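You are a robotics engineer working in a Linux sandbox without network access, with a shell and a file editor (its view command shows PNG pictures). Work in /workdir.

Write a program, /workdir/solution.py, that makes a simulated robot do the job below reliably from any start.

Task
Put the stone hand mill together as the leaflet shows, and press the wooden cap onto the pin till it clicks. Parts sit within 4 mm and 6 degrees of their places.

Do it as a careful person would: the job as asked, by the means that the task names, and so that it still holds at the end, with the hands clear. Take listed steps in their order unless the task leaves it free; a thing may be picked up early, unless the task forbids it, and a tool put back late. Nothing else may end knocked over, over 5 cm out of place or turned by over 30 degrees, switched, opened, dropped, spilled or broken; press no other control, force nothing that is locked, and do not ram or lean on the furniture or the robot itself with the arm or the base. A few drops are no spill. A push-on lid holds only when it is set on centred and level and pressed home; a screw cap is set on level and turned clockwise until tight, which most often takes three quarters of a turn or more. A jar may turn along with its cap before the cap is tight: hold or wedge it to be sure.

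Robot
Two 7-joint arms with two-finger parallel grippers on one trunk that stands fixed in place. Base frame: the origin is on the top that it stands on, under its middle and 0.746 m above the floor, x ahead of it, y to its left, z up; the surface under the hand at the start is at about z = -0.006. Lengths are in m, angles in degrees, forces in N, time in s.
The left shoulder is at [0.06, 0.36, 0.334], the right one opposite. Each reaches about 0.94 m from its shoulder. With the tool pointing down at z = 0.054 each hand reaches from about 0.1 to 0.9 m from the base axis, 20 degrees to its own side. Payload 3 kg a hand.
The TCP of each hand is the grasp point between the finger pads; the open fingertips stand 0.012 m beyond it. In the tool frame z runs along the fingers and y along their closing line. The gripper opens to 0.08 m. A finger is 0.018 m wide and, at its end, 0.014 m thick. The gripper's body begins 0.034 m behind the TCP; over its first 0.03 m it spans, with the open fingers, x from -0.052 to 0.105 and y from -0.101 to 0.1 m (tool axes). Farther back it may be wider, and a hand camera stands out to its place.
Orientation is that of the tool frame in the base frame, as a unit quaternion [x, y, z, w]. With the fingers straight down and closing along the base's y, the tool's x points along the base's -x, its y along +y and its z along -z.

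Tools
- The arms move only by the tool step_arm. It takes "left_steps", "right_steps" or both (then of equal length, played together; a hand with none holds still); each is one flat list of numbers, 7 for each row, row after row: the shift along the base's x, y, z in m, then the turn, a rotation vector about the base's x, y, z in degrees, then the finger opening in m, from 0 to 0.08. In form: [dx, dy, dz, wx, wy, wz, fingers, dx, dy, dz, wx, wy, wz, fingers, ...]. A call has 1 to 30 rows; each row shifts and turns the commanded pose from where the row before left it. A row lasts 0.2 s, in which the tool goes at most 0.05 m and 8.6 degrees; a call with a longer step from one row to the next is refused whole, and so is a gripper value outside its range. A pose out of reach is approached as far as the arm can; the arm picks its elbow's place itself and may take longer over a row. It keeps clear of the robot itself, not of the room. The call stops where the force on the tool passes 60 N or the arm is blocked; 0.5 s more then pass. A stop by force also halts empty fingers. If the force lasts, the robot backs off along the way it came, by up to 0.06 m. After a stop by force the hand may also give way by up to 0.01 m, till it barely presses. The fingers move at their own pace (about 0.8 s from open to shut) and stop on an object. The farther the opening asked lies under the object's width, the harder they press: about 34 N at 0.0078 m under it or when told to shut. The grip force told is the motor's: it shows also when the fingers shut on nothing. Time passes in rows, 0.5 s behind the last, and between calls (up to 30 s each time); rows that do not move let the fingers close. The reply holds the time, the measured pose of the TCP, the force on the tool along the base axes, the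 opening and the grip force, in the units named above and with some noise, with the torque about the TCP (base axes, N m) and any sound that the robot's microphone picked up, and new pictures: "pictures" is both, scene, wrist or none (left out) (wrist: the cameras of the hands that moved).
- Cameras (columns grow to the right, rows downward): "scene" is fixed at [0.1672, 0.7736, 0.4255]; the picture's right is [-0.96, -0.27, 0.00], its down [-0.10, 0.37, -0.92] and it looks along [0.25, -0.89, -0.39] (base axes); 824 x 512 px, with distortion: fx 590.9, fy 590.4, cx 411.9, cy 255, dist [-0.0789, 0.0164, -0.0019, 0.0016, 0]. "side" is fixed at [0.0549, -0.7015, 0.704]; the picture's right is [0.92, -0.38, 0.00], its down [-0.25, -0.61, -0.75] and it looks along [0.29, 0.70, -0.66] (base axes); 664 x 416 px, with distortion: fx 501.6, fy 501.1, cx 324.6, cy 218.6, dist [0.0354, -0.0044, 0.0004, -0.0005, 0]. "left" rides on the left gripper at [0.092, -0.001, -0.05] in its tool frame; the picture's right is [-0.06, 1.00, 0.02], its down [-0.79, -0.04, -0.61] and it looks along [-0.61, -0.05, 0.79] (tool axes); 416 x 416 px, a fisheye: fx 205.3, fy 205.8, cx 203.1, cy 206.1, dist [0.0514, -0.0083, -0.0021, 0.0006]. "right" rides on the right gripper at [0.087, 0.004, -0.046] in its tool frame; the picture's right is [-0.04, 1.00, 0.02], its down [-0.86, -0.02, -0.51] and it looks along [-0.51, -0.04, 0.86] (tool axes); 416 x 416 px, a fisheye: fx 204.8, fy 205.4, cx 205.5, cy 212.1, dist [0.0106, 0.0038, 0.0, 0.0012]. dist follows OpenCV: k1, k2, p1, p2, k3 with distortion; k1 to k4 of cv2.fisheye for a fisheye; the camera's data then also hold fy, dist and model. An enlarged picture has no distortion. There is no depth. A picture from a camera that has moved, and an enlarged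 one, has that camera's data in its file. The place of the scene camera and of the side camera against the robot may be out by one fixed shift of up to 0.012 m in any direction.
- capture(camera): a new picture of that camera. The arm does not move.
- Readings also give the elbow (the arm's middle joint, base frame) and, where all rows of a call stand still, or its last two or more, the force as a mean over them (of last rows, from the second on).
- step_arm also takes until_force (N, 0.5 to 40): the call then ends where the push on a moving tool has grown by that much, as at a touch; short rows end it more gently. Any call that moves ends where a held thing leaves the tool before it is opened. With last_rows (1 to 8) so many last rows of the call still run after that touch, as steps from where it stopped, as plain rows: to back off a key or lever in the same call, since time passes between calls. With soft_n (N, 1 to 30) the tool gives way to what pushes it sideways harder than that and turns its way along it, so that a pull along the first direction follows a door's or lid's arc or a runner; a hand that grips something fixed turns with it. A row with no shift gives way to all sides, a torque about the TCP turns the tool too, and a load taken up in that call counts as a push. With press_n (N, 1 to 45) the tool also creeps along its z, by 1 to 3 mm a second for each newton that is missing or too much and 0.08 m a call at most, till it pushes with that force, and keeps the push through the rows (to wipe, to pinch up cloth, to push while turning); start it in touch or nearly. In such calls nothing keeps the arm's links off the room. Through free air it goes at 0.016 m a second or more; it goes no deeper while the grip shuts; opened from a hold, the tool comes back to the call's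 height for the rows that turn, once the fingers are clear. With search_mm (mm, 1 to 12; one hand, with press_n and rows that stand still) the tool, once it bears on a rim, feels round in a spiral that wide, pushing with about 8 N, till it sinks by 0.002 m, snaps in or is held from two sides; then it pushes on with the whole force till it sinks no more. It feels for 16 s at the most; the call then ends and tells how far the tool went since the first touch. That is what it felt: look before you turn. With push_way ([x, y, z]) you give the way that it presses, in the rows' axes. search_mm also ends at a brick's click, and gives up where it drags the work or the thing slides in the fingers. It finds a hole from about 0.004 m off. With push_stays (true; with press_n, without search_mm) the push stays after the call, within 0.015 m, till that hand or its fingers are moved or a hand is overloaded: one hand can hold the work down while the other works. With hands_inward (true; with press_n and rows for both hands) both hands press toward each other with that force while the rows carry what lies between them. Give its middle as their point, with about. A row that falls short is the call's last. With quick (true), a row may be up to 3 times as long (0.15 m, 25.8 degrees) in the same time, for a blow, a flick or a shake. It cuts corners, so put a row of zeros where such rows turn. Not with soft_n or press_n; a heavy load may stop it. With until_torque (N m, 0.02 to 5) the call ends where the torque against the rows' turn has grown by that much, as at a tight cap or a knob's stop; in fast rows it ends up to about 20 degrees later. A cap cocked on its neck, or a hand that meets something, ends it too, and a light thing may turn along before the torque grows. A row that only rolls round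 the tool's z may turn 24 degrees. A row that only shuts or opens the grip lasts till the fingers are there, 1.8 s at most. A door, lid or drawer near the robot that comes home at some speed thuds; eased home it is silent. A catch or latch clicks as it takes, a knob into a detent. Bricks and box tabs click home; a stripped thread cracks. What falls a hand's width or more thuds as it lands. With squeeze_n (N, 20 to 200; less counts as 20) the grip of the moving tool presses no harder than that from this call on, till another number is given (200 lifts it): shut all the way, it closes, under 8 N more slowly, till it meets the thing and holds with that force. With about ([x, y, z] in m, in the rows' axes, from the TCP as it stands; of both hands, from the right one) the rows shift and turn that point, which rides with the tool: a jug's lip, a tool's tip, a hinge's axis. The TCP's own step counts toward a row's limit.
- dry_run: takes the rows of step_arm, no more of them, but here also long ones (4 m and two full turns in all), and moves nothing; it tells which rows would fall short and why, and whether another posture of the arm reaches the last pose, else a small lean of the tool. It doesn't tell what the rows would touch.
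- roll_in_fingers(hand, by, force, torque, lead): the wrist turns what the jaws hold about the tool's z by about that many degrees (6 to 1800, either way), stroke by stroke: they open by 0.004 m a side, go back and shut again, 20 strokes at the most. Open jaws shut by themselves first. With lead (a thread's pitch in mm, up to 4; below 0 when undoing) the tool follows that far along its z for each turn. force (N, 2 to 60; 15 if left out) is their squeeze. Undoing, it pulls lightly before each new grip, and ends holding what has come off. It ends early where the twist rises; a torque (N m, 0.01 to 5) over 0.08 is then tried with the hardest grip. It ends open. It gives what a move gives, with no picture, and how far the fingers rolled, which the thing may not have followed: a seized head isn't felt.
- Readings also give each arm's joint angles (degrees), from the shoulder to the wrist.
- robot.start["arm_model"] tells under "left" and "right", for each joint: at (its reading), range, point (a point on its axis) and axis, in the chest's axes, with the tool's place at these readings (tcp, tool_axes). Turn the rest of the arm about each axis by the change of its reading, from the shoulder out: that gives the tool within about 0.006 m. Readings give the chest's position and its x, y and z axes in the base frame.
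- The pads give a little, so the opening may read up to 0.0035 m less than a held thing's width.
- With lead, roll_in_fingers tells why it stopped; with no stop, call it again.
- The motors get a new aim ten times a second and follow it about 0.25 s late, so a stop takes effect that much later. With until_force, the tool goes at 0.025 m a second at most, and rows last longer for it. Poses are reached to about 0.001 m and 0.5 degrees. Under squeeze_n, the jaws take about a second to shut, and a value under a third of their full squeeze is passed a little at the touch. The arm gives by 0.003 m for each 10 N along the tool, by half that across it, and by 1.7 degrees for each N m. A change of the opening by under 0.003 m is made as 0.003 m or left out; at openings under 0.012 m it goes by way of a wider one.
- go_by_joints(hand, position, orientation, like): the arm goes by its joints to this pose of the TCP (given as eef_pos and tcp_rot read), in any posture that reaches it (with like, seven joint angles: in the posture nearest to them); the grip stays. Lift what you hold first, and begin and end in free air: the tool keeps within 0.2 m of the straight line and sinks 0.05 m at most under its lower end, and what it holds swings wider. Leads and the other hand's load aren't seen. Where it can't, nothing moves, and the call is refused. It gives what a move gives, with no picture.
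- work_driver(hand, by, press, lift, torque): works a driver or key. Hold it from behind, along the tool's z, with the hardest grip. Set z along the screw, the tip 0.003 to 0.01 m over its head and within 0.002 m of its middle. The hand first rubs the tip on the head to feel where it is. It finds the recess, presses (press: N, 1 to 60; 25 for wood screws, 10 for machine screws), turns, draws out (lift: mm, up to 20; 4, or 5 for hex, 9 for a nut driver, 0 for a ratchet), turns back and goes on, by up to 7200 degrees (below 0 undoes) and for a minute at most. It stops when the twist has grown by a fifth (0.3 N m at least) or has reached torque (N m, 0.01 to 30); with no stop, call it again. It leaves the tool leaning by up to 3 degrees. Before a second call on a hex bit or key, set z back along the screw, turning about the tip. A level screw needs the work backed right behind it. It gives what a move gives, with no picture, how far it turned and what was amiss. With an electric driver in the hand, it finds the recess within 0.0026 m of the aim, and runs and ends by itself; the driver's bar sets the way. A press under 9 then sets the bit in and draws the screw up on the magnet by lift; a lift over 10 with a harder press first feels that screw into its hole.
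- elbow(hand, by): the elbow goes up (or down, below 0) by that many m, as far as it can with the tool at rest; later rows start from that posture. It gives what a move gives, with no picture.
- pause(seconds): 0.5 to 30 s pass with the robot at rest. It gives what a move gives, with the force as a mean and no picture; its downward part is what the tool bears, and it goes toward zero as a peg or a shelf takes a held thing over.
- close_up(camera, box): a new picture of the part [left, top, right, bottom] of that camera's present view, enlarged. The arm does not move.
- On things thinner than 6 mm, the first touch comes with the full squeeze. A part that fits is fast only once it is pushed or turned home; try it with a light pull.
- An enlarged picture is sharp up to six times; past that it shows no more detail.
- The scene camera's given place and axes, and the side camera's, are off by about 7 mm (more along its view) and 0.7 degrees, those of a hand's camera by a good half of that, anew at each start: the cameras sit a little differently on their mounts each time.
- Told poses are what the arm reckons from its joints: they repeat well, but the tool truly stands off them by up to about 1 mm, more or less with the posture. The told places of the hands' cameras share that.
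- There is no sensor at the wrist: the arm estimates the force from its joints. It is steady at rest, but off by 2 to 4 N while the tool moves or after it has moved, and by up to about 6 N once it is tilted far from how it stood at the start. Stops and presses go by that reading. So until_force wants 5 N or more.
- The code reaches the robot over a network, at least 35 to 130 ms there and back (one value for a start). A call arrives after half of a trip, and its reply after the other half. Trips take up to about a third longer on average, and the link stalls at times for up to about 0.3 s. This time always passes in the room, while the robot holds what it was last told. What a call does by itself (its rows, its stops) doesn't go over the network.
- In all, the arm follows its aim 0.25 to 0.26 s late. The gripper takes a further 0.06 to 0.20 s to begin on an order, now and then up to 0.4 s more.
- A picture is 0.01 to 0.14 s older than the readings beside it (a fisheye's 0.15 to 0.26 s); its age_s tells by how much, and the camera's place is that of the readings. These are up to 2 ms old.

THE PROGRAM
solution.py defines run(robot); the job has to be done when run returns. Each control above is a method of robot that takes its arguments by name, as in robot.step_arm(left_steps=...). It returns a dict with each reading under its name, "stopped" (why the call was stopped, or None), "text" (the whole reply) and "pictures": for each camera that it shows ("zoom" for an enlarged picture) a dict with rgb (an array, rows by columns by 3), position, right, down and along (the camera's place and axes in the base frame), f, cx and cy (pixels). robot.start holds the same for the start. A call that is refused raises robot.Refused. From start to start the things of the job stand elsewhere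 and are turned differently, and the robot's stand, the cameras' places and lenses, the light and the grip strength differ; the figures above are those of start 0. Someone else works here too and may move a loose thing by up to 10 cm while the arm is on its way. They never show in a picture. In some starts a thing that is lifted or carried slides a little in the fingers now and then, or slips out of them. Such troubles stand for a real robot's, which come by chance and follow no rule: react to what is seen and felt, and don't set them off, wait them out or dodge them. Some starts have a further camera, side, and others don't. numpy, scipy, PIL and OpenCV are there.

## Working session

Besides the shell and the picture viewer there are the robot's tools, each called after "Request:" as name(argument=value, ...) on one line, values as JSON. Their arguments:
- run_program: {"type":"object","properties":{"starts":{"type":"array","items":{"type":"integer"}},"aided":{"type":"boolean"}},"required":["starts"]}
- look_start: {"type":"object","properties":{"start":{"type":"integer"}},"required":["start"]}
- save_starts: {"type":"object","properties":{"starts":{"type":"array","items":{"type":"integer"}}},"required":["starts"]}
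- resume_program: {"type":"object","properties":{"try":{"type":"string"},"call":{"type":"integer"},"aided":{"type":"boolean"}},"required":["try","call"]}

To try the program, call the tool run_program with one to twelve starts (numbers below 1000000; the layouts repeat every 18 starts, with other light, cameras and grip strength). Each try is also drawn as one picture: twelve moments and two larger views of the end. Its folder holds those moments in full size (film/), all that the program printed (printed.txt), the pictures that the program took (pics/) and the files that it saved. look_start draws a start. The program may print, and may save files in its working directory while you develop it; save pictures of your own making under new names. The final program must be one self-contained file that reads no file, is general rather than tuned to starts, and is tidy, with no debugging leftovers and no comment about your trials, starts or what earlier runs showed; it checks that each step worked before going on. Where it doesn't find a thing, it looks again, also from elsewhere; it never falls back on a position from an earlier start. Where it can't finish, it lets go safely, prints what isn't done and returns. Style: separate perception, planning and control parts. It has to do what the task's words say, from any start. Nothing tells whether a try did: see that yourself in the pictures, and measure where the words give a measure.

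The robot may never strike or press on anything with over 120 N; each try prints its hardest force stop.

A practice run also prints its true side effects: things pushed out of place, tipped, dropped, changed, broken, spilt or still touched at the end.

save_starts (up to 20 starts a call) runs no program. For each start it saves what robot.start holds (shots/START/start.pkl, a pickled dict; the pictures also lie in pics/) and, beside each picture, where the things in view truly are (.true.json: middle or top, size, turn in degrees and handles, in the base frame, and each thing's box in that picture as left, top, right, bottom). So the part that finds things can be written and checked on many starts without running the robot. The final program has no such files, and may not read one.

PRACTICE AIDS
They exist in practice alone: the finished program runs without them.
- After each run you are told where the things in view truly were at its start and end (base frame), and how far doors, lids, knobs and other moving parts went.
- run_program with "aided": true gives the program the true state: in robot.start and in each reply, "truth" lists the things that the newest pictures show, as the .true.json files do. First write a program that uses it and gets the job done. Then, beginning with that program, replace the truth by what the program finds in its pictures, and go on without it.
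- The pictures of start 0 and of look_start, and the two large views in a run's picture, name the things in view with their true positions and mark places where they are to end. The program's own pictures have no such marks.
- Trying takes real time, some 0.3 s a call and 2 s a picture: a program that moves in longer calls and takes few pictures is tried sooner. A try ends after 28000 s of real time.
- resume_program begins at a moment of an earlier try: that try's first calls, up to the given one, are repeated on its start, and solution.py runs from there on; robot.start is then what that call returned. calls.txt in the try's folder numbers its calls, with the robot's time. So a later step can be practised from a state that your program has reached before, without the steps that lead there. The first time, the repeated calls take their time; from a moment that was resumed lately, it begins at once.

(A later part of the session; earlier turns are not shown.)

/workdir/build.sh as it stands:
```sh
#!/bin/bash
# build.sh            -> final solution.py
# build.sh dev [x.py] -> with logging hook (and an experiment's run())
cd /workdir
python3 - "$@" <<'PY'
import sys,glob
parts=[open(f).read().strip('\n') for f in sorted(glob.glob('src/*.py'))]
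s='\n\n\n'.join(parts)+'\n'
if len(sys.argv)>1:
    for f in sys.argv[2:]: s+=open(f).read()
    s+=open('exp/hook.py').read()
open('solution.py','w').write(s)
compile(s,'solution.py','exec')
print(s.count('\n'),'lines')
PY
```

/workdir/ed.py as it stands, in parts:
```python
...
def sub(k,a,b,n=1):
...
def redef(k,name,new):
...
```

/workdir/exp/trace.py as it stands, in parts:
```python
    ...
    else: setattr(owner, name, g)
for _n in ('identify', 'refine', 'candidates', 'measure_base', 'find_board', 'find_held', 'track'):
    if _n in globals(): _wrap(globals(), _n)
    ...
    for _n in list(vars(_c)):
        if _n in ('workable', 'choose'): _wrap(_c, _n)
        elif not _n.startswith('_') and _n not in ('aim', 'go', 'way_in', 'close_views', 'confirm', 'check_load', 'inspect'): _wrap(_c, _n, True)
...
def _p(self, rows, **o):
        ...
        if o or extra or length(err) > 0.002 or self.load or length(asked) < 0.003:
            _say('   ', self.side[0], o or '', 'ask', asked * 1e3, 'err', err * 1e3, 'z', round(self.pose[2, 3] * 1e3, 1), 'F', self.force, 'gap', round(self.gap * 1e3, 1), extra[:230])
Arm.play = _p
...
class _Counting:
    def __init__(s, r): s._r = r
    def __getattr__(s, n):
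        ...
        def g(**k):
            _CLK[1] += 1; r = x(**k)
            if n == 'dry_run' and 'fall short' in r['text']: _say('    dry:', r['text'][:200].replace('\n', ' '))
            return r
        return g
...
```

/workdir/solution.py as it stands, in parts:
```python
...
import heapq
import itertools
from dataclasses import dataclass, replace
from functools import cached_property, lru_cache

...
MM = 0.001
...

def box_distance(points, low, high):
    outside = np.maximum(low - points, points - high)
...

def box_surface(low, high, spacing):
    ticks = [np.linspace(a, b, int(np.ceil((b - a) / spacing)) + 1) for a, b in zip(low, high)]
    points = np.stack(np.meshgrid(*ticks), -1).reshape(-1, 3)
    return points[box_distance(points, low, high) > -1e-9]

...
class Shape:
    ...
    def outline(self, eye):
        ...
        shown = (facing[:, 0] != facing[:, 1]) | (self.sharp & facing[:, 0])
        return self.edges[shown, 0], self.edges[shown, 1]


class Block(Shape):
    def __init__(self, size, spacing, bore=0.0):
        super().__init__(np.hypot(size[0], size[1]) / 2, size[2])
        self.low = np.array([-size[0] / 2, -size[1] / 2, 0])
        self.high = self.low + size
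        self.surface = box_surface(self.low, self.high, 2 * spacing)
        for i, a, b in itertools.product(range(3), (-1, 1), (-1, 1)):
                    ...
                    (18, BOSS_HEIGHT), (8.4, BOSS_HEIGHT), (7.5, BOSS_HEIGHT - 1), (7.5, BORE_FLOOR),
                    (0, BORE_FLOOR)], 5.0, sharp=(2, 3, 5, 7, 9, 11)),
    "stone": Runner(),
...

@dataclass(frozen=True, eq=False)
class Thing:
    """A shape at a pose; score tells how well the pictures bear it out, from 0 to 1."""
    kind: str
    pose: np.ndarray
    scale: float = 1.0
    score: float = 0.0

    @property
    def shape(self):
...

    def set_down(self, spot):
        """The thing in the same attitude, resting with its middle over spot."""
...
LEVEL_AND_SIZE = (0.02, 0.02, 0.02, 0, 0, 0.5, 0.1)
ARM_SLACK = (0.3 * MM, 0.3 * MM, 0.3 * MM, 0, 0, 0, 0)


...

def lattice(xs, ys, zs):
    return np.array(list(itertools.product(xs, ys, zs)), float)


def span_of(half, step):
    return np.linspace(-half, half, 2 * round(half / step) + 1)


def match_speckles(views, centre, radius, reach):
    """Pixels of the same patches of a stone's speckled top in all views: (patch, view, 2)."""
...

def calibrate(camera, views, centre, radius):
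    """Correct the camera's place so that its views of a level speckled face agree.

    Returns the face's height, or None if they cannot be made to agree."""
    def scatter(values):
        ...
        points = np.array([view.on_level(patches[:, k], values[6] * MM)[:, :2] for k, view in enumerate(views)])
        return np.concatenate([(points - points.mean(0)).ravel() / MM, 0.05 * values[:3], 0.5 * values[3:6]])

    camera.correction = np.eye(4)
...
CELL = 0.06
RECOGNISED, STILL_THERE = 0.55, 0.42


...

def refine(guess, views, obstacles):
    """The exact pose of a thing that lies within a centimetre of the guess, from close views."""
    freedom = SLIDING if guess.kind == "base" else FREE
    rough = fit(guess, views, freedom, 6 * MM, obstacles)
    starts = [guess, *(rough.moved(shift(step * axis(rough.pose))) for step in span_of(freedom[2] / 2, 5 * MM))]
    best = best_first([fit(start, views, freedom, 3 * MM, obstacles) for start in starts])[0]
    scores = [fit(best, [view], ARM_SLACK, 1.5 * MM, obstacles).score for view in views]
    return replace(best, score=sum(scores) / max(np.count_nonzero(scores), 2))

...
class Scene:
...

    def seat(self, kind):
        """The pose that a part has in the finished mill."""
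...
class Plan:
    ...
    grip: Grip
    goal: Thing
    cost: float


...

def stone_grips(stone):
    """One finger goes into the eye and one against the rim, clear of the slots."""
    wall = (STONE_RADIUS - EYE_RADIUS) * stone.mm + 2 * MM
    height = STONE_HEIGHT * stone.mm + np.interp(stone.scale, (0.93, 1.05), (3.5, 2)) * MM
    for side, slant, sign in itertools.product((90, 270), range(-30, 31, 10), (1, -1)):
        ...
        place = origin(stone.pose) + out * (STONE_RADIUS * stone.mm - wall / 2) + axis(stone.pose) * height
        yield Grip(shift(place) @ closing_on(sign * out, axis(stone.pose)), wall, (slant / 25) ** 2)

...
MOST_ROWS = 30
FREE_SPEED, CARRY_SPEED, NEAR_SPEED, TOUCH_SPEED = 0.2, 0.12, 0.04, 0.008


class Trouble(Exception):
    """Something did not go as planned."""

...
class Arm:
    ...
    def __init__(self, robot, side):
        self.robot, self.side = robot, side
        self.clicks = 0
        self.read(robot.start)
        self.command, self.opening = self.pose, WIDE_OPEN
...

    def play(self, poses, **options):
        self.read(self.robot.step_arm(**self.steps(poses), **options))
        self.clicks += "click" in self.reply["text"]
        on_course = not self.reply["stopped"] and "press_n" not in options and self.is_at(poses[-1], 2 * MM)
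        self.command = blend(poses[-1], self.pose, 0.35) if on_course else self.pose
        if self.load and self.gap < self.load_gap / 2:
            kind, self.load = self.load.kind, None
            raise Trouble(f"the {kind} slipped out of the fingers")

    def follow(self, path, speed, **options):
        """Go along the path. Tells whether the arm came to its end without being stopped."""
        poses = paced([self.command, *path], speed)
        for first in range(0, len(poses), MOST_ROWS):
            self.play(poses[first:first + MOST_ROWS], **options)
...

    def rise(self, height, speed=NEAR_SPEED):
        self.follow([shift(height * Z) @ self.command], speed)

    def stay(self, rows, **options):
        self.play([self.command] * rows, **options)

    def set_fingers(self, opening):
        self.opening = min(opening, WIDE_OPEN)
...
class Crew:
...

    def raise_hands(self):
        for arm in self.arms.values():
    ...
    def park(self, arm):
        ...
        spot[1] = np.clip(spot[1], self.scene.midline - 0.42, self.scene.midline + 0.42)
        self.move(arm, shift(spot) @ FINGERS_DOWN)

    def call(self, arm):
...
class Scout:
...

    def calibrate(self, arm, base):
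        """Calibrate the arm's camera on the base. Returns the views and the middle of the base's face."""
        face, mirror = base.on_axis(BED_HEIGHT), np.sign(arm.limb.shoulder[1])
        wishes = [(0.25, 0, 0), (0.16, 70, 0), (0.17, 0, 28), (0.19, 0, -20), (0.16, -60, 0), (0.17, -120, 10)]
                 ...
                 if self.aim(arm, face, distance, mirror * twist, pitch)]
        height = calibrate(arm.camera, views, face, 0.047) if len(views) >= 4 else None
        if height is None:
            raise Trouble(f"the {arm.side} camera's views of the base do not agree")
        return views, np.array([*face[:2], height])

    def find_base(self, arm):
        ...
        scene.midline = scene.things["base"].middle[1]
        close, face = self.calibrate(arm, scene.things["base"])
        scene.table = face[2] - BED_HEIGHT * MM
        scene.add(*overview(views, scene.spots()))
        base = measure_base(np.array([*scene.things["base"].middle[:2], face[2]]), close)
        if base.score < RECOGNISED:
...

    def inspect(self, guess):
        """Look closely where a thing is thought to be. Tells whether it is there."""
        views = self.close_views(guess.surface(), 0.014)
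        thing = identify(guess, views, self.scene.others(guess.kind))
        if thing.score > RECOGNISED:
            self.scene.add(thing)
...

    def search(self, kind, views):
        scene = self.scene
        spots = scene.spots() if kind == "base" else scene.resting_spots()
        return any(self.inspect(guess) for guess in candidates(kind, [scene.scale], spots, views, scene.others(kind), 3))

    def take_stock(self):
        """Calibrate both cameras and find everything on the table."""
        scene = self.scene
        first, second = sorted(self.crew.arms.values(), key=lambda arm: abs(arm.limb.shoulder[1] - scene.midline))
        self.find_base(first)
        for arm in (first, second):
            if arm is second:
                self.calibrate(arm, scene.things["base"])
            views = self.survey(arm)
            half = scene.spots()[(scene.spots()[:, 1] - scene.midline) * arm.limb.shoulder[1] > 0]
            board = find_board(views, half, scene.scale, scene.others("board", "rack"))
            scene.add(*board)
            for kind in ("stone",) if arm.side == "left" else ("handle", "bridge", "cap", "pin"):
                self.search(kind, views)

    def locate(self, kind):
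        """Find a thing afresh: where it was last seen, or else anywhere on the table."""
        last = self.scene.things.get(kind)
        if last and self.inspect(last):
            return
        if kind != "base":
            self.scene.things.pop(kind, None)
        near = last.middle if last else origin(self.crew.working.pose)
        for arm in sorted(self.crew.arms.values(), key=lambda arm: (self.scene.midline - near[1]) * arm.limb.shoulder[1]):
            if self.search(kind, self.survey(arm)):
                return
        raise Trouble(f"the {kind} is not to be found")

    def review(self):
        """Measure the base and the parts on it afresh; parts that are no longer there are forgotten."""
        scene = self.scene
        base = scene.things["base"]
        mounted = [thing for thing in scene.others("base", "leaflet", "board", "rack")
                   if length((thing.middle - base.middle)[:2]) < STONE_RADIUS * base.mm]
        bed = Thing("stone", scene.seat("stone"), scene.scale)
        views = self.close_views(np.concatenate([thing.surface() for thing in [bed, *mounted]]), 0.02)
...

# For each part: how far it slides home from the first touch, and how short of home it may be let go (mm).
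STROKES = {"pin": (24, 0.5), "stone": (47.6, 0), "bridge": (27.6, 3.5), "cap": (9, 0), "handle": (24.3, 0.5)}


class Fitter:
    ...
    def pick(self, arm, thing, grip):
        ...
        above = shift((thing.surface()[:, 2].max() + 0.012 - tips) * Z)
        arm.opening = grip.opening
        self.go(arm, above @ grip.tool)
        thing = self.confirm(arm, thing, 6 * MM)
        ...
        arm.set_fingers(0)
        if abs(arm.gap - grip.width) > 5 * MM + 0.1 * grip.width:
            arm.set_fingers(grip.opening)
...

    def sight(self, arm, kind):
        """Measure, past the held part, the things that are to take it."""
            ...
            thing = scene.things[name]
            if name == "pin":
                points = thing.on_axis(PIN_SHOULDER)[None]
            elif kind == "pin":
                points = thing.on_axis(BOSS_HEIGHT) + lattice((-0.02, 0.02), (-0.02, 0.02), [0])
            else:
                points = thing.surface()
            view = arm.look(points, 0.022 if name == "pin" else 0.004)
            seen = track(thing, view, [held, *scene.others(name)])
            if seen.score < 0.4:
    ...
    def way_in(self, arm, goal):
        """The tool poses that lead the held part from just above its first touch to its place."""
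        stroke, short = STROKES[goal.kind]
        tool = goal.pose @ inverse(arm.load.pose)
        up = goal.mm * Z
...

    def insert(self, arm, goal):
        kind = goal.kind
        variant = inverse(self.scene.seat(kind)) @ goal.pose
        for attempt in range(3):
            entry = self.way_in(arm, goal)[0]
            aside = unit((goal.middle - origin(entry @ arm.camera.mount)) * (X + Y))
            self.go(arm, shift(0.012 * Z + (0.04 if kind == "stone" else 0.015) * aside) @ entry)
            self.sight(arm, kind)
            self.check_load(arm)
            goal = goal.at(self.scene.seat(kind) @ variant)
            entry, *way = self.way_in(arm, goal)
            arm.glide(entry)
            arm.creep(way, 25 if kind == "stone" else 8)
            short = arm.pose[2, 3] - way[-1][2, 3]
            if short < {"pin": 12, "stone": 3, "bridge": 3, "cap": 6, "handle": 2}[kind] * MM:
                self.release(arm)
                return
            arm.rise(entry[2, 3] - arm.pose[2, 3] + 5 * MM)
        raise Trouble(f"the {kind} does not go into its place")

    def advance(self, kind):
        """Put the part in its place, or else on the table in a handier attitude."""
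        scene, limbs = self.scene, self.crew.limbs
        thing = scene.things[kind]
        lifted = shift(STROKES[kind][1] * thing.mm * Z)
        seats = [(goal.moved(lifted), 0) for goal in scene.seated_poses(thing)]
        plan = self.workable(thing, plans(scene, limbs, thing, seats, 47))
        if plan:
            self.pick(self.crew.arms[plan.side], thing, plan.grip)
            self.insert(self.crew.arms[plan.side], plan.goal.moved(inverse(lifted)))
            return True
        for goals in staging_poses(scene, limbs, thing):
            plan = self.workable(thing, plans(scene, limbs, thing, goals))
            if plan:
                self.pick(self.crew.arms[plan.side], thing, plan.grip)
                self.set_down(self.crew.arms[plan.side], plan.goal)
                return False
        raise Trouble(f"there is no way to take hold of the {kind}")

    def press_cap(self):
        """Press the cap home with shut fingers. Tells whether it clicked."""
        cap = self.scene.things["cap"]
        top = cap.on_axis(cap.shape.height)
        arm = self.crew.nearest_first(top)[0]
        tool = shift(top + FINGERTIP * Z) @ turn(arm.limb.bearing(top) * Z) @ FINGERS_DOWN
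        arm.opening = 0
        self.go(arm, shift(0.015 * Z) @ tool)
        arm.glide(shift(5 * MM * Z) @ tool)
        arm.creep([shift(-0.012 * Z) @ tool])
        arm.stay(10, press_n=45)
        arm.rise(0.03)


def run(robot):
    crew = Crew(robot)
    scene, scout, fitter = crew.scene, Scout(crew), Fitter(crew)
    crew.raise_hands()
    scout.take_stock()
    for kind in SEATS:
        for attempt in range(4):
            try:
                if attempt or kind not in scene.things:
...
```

```bash
cd /workdir && python3 - <<'EOF'
from ed import *
# geometry
sub('a','''def box_distance(points, low, high):''','''def lattice(xs, ys, zs):
    return np.array(list(itertools.product(xs, ys, zs)), float)


def span_of(half, step):
    return np.linspace(-half, half, 2 * round(half / step) + 1)


def box_distance(points, low, high):''')
redef('b','lattice',''); redef('b','span_of','')
sub('a','''    ticks = [np.linspace(a, b, int(np.ceil((b - a) / spacing)) + 1) for a, b in zip(low, high)]
    points = np.stack(np.meshgrid(*ticks), -1).reshape(-1, 3)
''','''    points = lattice(*(np.linspace(a, b, int(np.ceil((b - a) / spacing)) + 1) for a, b in zip(low, high)))
''')
sub('a','''        return self.edges[shown, 0], self.edges[shown, 1]
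''','''        return self.edges[shown, 0], self.edges[shown, 1]

    @cached_property
    def core(self):
        """Points spread through the solid."""
        across = np.linspace(-self.radius, self.radius, 17)
        points = lattice(across, across, np.linspace(0.05, 0.95, 8) * self.height)
        return points[self.distance(points) < 0]
''')
sub('a','''    def set_down(self, spot):''','''    def overlap(self, others):
        """The share of the thing that lies inside the others."""
        core = apply(self.pose, self.shape.core * self.mm)
        return sum(np.mean(other.distance(core) < -MM) for other in others)

    def set_down(self, spot):''')
sub('a','sharp=(2, 3, 5, 7, 9, 11))','sharp=(2, 3, 5, 7, 9, 10, 11))')
# finding
redef('c','candidates','''
def doubted(thing, obstacles):
    """The thing with its score lowered as far as it cuts into others."""
    return replace(thing, score=thing.score - thing.overlap(obstacles))


def candidates(kind, scales, spots, views, obstacles=(), count=1):
    """The likeliest places of a thing that rests near one of the spots, the best first."""
    guesses = [Thing(kind, turn(yaw * Z) @ turn(tilt * Y), scale).set_down(0 * Z)
               for scale in scales for tilt, yaws in ATTITUDES[kind] for yaw in yaws]
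    steps = span_of(CELL / 2, 3 * MM)
    found = sweep(guesses, spots, lattice(steps, steps, [0]), views, obstacles)[:150]
    return distinct(best_first(doubted(thing, obstacles) for thing in found), 0.02, count)
''')
redef('c','refine','''
def refine(guess, views, obstacles):
    """The exact pose of a thing that lies within a centimetre of the guess, from close views."""
    freedom = SLIDING if guess.kind == "base" else FREE
    rough = fit(guess, views, freedom, 6 * MM, obstacles)
    starts = [guess, *(rough.moved(shift(step * axis(rough.pose))) for step in span_of(freedom[2] / 2, 5 * MM))]
    return best_first(doubted(fit(start, views, freedom, 3 * MM, obstacles), obstacles) for start in starts)[0]
''')
sub('b','ARM_SLACK = (0.3 * MM, 0.3 * MM, 0.3 * MM, 0, 0, 0, 0)\n','')
sub('c','RECOGNISED, STILL_THERE = 0.55, 0.42\n','CERTAIN, RECOGNISED, STILL_THERE = 0.68, 0.52, 0.42\n')
sub('b','''def calibrate(camera, views, centre, radius):
    """Correct the camera's place so that its views of a level speckled face agree.

    Returns the face's height, or None if they cannot be made to agree."""''','''def calibrate(camera, views, centre, radius, height_known):
    """Correct the camera's place so that its views of a level speckled face agree.

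    Returns the face's height, or None if they cannot be made to agree."""''')
sub('b','''        return np.concatenate([(points - points.mean(0)).ravel() / MM, 0.05 * values[:3], 0.5 * values[3:6]])
''','''        return np.concatenate([(points - points.mean(0)).ravel() / MM, 0.05 * values[:3], 0.5 * values[3:6],
                               20 * height_known * (values[6:] - centre[2] / MM)])
''')
# planning
sub('d','''    def seat(self, kind):''','''    def is_over_bed(self, thing):
        return length((thing.middle - self.things["base"].middle)[:2]) < STONE_RADIUS * self.scale * MM

    def seat(self, kind):''')
redef('d','Grip','''
@dataclass(frozen=True, eq=False)
class Grip:
    """A tool pose in which the fingers close on a part where it lies."""
    tool: np.ndarray
    width: float
    opening: float
    cost: float
''')
sub('d','''    goal: Thing
    cost: float
''','''    goal: Thing
    cost: float
''')
sub('d','''def stone_grips(stone):
    """One finger goes into the eye and one against the rim, clear of the slots."""
    wall = (STONE_RADIUS - EYE_RADIUS) * stone.mm + 2 * MM
''','''def stone_grips(stone, round_pin):
    """One finger goes into the eye and one against the rim, clear of the slots."""
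    wall = (STONE_RADIUS - EYE_RADIUS) * stone.mm + 2 * MM
    opening = wall + (3 if round_pin else 12) * MM
''')
sub('d','axis(stone.pose)), wall, (slant / 25) ** 2)','axis(stone.pose)), wall, opening, (slant / 25) ** 2)')
redef('d','grips','''
def grips(scene, thing):
    if thing.kind == "stone":
        return list(stone_grips(thing, scene.is_over_bed(thing)))
    return [Grip(shift(point) @ closing_on(line) @ turn(pitch * Y) @ shift(-np.array([x, 0, z]) * MM),
                 width, width + 12 * MM, cost + pad_cost)
            for point, line, width, cost in pinches(thing) for pitch in range(-55, 56, 11)
            for x, z, pad_cost in PAD_CONTACTS if x * pitch < 0 or x == 0]
''')
redef('d','plans','''
def best_plan(scene, limbs, thing, goals, refused, most_lean):
    """The best way to take the thing to one of the goals in one grip; None if there is none.

    Each goal comes with a cost; refused lists (side, tool pose) that proved out of reach.
    Cheap estimates are refined only while they lead the queue."""
    def awkwardness(side, tool):
        if any(side == other and length(origin(tool) - origin(pose)) < 0.03 and length(turn_between(tool, pose)) < 20
               for other, pose in refused):
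            return np.inf
        return posture_cost(limbs[side], tool)

    def refinements(side, grip):
        cost = grip.cost + awkwardness(side, grip.tool)
        yield cost, None
        cost += crowding_cost(scene, limbs[side], grip.tool, grip.opening, thing)
        yield cost, None
        hold = inverse(thing.pose) @ grip.tool
        ranked = sorted((awkwardness(side, goal.pose @ hold) + extra, i) for i, (goal, extra) in enumerate(goals)
                        if angle_between(axis(goal.pose @ hold), -Z) <= most_lean)
        best = Plan(side, grip, thing, np.inf)
        for awkward, i in ranked[:8]:
            if cost + awkward >= best.cost:
                break
            yield cost + awkward, None
            goal = goals[i][0]
            total = cost + awkward + crowding_cost(scene, limbs[side], goal.pose @ hold, grip.opening, goal)
            best = min(best, Plan(side, grip, goal, total), key=lambda plan: plan.cost)
        yield best.cost, best

    queue = [(grip.cost + (angle_between(axis(grip.tool), -Z) / 22) ** 2, i, None, refinements(side, grip))
             for i, (side, grip) in enumerate(itertools.product(limbs, grips(scene, thing)))]
    heapq.heapify(queue)
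    while queue and queue[0][0] < np.inf:
        _, i, plan, steps = queue[0]
        if plan:
            return plan
        cost, plan = next(steps)
        heapq.heapreplace(queue, (cost, i, plan, steps))
    return None
''')
# control
sub('e','        self.clicks = 0\n','        self.heard_click = False\n')
redef('e','play','''
    def play(self, poses, **options):
        try:
            self.read(self.robot.step_arm(**self.steps(poses), **options))
        except self.robot.Refused as refusal:
            raise Trouble(f"a move was refused: {refusal}") from refusal
        self.heard_click |= bool(re.search(r"heard:.*(snap|click)", self.reply["text"]))
        on_course = not self.reply["stopped"] and "press_n" not in options and self.is_at(poses[-1], 2 * MM)
        self.command = blend(poses[-1], self.pose, 0.35) if on_course else self.pose
        if self.load and self.gap < self.load_gap / 2:
            kind, self.load = self.load.kind, None
            raise Trouble(f"the {kind} slipped out of the fingers")
''')
sub('a','import itertools\n','import itertools\nimport re\n')
redef('e','rise','''
    def rise(self, height, speed=NEAR_SPEED):
        """Go straight up. After a push the arm first has to unbend, and so it may take two goes."""
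        goal = shift(height * Z) @ self.command
        if self.follow([goal], speed) and not self.is_at(goal, 2 * MM):
            self.follow([goal], speed)
''')
redef('e','look','''
    def come_to_rest(self):
        """Wait till the hand stands still: a picture is older than the pose that is told with it."""
        for _ in range(5):
            before = self.pose
            self.read(self.robot.pause(seconds=0.5))
            if self.is_at(before, 0.25 * MM):
                return

    def look(self, points=None, margin=0.01):
        """The camera's whole picture, or an enlarged one of the points."""
        for _ in range(3):
            self.come_to_rest()
            before = self.pose
            if points is None:
                self.read(self.robot.capture(camera=self.side))
            else:
                self.read(self.robot.close_up(camera=self.side, box=self.camera.frame(self.pose, points, margin)))
            if self.is_at(before, 0.25 * MM):
                break
        return View(self.reply["pictures"][self.side if points is None else "zoom"], self.camera, self.gap)
''')
sub('e','''        self.move(arm, shift(spot) @ FINGERS_DOWN)
''','''        if not arm.is_at(shift(spot) @ FINGERS_DOWN, 5 * MM):
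            self.move(arm, shift(spot) @ FINGERS_DOWN)
''')
sub('e','''    def calibrate(self, arm, base):
        """Calibrate the arm's camera on the base. Returns the views and the middle of the base's face."""
        face, mirror = base.on_axis(BED_HEIGHT), np.sign(arm.limb.shoulder[1])''','''    def calibrate(self, arm, height_known):
        """Calibrate the arm's camera on the base. Returns the views and the height of the base's face."""
        face, mirror = self.scene.things["base"].on_axis(BED_HEIGHT), np.sign(arm.limb.shoulder[1])''')
sub('e','calibrate(arm.camera, views, face, 0.047) if','calibrate(arm.camera, views, face, 0.047, height_known) if')
sub('e','        return views, np.array([*face[:2], height])\n','        return views, height\n')
sub('e','''        close, face = self.calibrate(arm, scene.things["base"])
        scene.table = face[2] - BED_HEIGHT * MM
''','''        close, height = self.calibrate(arm, False)
        scene.table = height - BED_HEIGHT * MM
''')
sub('e','.middle[:2], face[2]]), close)','.middle[:2], height]), close)')
redef('e','inspect','''
    def inspect(self, guess):
        """What a close look shows where a thing is thought to be."""
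        return identify(guess, self.close_views(guess.surface(), 0.014), self.scene.others(guess.kind))
''')
redef('e','search','''
    def search(self, kind, views):
        """Look closely at the likeliest places that a survey shows. Tells whether the thing was found."""
        scene, found = self.scene, []
        spots = scene.spots() if kind == "base" else scene.resting_spots()
        for guess in candidates(kind, [scene.scale], spots, views, scene.others(kind), 4):
            found = best_first([*found, self.inspect(guess)])
            if found[0].score > CERTAIN:
                break
        if not found or found[0].score < RECOGNISED:
            return False
        scene.add(found[0])
        return True

    def look_over(self, arm, kinds):
        """Survey the arm's half of the table for its board and these things. Tells whether all were found."""
        scene, views = self.scene, self.survey(arm)
        half = scene.spots()[(scene.spots()[:, 1] - scene.midline) * arm.limb.shoulder[1] > 0]
        scene.add(*find_board(views, half, scene.scale, scene.others("board", "rack")))
        return all([self.search(kind, views) for kind in kinds])
''')
redef('e','take_stock','''
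    def take_stock(self):
        """Calibrate both cameras and find the things on the table."""
        first, second = sorted(self.crew.arms.values(), key=lambda arm: abs(arm.limb.shoulder[1] - self.scene.midline))
        self.find_base(first)
        self.look_over(first, FIRST_SOUGHT[first.side])
        self.calibrate(second, True)
        self.look_over(second, FIRST_SOUGHT[second.side])
''')
redef('e','locate','''
    def locate(self, kind):
        """Find a thing afresh: where it was last seen, or else anywhere on the table."""
        scene = self.scene
        last = scene.things.get(kind)
        if last:
            seen = self.inspect(last)
            if seen.score > (RECOGNISED if length(seen.middle - last.middle) < 3 * MM else CERTAIN):
                scene.add(seen)
                return
        if kind != "base":
            scene.things.pop(kind, None)
        near = last.middle if last else origin(self.crew.working.pose)
        for arm in sorted(self.crew.arms.values(), key=lambda arm: (scene.midline - near[1]) * arm.limb.shoulder[1]):
            if self.look_over(arm, [kind]):
                return
        raise Trouble(f"the {kind} is not to be found")
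''')
sub('e','''        mounted = [thing for thing in scene.others("base", "leaflet", "board", "rack")
                   if length((thing.middle - base.middle)[:2]) < STONE_RADIUS * base.mm]
''','''        mounted = [thing for kind, thing in scene.things.items() if kind in SEATS and scene.is_over_bed(thing)]
''')
sub('e','''0.2, 0.12, 0.04, 0.008
''','''0.2, 0.12, 0.04, 0.008

# What each arm looks for at first on its half of the table; what is missed is sought on both halves.
FIRST_SOUGHT = {"left": ["stone"], "right": ["handle", "bridge", "pin", "cap"]}
''')
# task
redef('f','workable','''
    def workable(self, thing, goals, most_lean=90):
        """The best plan that its arm proves able to carry out; None if there is none."""
        refused = []
        while len(refused) < 20:
            plan = best_plan(self.scene, self.crew.limbs, thing, goals, refused, most_lean)
            if plan is None:
                break
            arm = self.crew.arms[plan.side]
            self.crew.call(arm)
            points = arm.limb.points(plan.grip.opening)
            end = plan.goal.pose @ inverse(thing.pose) @ plan.grip.tool
            there = route(self.scene, arm.limb, arm.pose, plan.grip.tool, points)
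            onward = route(self.scene, arm.limb, plan.grip.tool, end, points)
            if not (there and arm.can_follow(there)):
                refused.append((plan.side, plan.grip.tool))
            elif not (onward and arm.can_follow(there + onward)):
                refused.append((plan.side, end))
            else:
                return plan
        return None
''')
sub('f','if abs(arm.gap - grip.width) > 5 * MM + 0.1 * grip.width:','if not 0.6 * grip.width < arm.gap < grip.width + 2.5 * MM:')
sub('f','''            if name == "pin":
                points = thing.on_axis(PIN_SHOULDER)[None]
            elif kind == "pin":
                points = thing.on_axis(BOSS_HEIGHT) + lattice((-0.02, 0.02), (-0.02, 0.02), [0])
            else:
                points = thing.surface()
            view = arm.look(points, 0.022 if name == "pin" else 0.004)
''','''            if name == "pin":
                view = arm.look(thing.on_axis(PIN_SHOULDER)[None], 0.022)
            else:
                view = arm.look(thing.surface(), 0.004)
''')
sub('f','''    def sight(self, arm, kind):''','''    def put_away(self, arm):
        """Get rid of the held part: on a free spot of the table, or else on whatever lies below it."""
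        held = arm.load.moved(arm.pose)
        goals = [goal for goal, _ in staging_poses(self.scene, {arm.side: arm.limb}, held)[-1]]
        tools = [goal.pose @ inverse(arm.load.pose) for goal in goals]
        costs = [posture_cost(arm.limb, tool) + crowding_cost(self.scene, arm.limb, tool, arm.gap + 0.01, goal)
                 for goal, tool in zip(goals, tools)]
        for i in np.argsort(costs)[:10]:
            if costs[i] < np.inf and self.crew.travel(arm, shift(0.02 * Z) @ tools[i]):
                self.set_down(arm, goals[i])
                return
        arm.creep([shift((self.scene.table - apply(arm.pose, arm.points())[:, 2].min()) * Z) @ arm.command])
        self.release(arm)

    def sight(self, arm, kind):''')
redef('f','insert','''
    def insert(self, arm, goal):
        """Lead the held part into its place and let it go; where it catches, look again and feel for the way."""
        kind, stroke = goal.kind, STROKES[goal.kind]
        variant = inverse(self.scene.seat(kind)) @ goal.pose
        for attempt in range(4):
            entry = self.way_in(arm, goal)[0]
            aside = unit((goal.middle - origin(entry @ arm.camera.mount)) * (X + Y))
            self.go(arm, shift(0.012 * Z + (0.04 if kind == "stone" else 0.015) * aside) @ entry)
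            self.sight(arm, kind)
            self.check_load(arm)
            goal = goal.at(self.scene.seat(kind) @ variant)
            entry, *way = self.way_in(arm, goal)
            arm.glide(entry)
            arm.creep(way, stroke.force)
            if attempt and kind != "stone" and arm.pose[2, 3] - way[-1][2, 3] > stroke.allowance * MM:
                arm.stay(3, press_n=8, search_mm=4, push_way=[0, 0, -1])
                arm.creep([shift(min(way[-1][2, 3] - arm.pose[2, 3], 0) * Z) @ arm.command], 6)
            if arm.pose[2, 3] - way[-1][2, 3] < stroke.allowance * MM:
                self.release(arm)
                return
            arm.rise(entry[2, 3] - arm.pose[2, 3] + 5 * MM)
        raise Trouble(f"the {kind} does not go into its place")
''')
sub('f','''# For each part: how far it slides home from the first touch, and how short of home it may be let go (mm).
STROKES = {"pin": (24, 0.5), "stone": (47.6, 0), "bridge": (27.6, 3.5), "cap": (9, 0), "handle": (24.3, 0.5)}
''','''@dataclass(frozen=True)
class Stroke:
    """How a part goes in (mm): its way from the first touch, how short of home it is let go,
    how much shorter it may stop, and the push (N) that ends the stroke."""
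    way: float
    short: float
    allowance: float
    force: float = 8


STROKES = {"pin": Stroke(24, 0.5, 12), "stone": Stroke(47.6, 0, 3, force=25), "bridge": Stroke(27.6, 3.5, 3),
           "cap": Stroke(9, 0, 5), "handle": Stroke(24.3, 0.5, 3.5)}
''')
sub('f','        stroke, short = STROKES[goal.kind]\n','        stroke, short = STROKES[goal.kind].way, STROKES[goal.kind].short\n')
redef('f','advance','''
    def advance(self, kind):
        """Put the part in its place, or else on the table in a handier attitude. Tells which it was."""
        thing = self.scene.things[kind]
        lifted = shift(STROKES[kind].short * thing.mm * Z)
        plan = self.workable(thing, [(goal.moved(lifted), 0) for goal in self.scene.seated_poses(thing)], 47)
        if plan:
            self.pick(self.crew.arms[plan.side], thing, plan.grip)
            self.insert(self.crew.arms[plan.side], plan.goal.moved(inverse(lifted)))
            return True
        for goals in staging_poses(self.scene, self.crew.limbs, thing):
            plan = self.workable(thing, goals)
            if plan:
                self.pick(self.crew.arms[plan.side], thing, plan.grip)
                self.set_down(self.crew.arms[plan.side], plan.goal)
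                return False
        raise Trouble(f"there is no way to take hold of the {kind}")
''')
redef('f','press_cap','''
    def press_cap(self):
        """Press the cap home with shut fingers, harder and harder till it clicks."""
        cap = self.scene.things["cap"]
        top = cap.on_axis(cap.shape.height)
        for arm, twist in itertools.product(self.crew.nearest_first(top), (0, 50, -50)):
            tool = shift(top + FINGERTIP * Z) @ turn((arm.limb.bearing(top) + twist) * Z) @ FINGERS_DOWN
            arm.opening = 0
            if self.crew.travel(arm, shift(8 * MM * Z) @ tool):
                break
        else:
            raise Trouble("no hand can get above the cap")
        if arm.creep([shift(-0.012 * Z) @ tool]):
            raise Trouble("the fingers did not meet the cap")
        for force in (18, 32, 45):
            arm.stay(6, press_n=force)
            if self.crew.heard_click():
                break
        else:
            arm.follow([shift(-3 * MM * Z) @ arm.command], TOUCH_SPEED / 4, until_force=7)
        arm.rise(0.03)
''')
sub('e','''    def raise_hands(self):''','''    def heard_click(self):
        return any(arm.heard_click for arm in self.arms.values())

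    def raise_hands(self):''')
sub('f','''        arm.opening = grip.opening
        self.go(arm, above''','''        arm.opening = grip.opening
        self.go(arm, above''')
redef('f','run','''
class Job:
    """Takes the leaflet's steps in their order and sees that each has worked before the next."""

    MOST_ROUNDS = 24

    def __init__(self, robot):
        self.crew = Crew(robot)
        self.scene, self.scout, self.fitter = self.crew.scene, Scout(self.crew), Fitter(self.crew)
        self.stock_taken = self.cap_pressed = self.in_doubt = False

    def open_steps(self):
        return [kind for kind in SEATS if not self.scene.is_seated(kind) or (kind == "cap" and not self.cap_pressed)]

    def free_hands(self):
        for arm in self.crew.arms.values():
            if arm.load:
                self.fitter.put_away(arm)

    def do_step(self, kind):
        if not self.stock_taken:
            self.crew.raise_hands()
            self.scout.take_stock()
            self.stock_taken, self.in_doubt = True, False
        if self.in_doubt or kind not in self.scene.things:
            self.free_hands()
            self.scout.locate(kind)
            self.scout.review()
            self.in_doubt = False
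        elif kind == "cap" and self.scene.is_capped():
            self.fitter.press_cap()
            self.cap_pressed = True
            self.scout.review()
        elif self.fitter.advance(kind):
            self.scout.review()
        else:
            self.scout.locate(kind)

    def assemble(self):
        for _ in range(self.MOST_ROUNDS):
            if not self.open_steps():
                return
            try:
                self.do_step(self.open_steps()[0])
            except Trouble as trouble:
                print(f"Trouble: {trouble}.")
                self.in_doubt = True

    def withdraw(self):
        try:
            self.free_hands()
            for arm in self.crew.arms.values():
                self.crew.park(arm)
        except Trouble as trouble:
            print(f"Trouble: {trouble}.")

    def report(self):
        for kind in self.open_steps():
            print(f"Not done: the {kind} is not home.")
        if not self.open_steps():
            print("The mill is assembled" + ("." if self.crew.heard_click() else ", but the cap was not heard to click."))


def run(robot):
    job = Job(robot)
    job.assemble()
    job.withdraw()
    job.report()
''')
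sub('exp/trace.py',"_say('    dry:', r['text'][:200].replace('\\n', ' '))","_say('    dry:', r['text'][:5], r['text'].split('(', 1)[1][:110].replace('\\n', ' '), s.q.get(r['text'].split()[0]))\n            for sd in ('left', 'right'):\n                if sd + '_joint angles' in r: s.q[sd] = np.round(r[sd + '_joint angles']).astype(int).tolist()")
sub('exp/trace.py',"def __init__(s, r): s._r = r","def __init__(s, r): s._r = r; s.q = {}")
sub('exp/trace.py',"extra[:230])","extra.replace('the force on the tool changed by as much as was asked', 'force').split('; the commanded')[0][:230])")
EOF
./build.sh dev exp/trace.py; python3 -m pyflakes solution.py 2>&1 | head
```

```text
1853 lines
python3.13: No module named pyflakes
```

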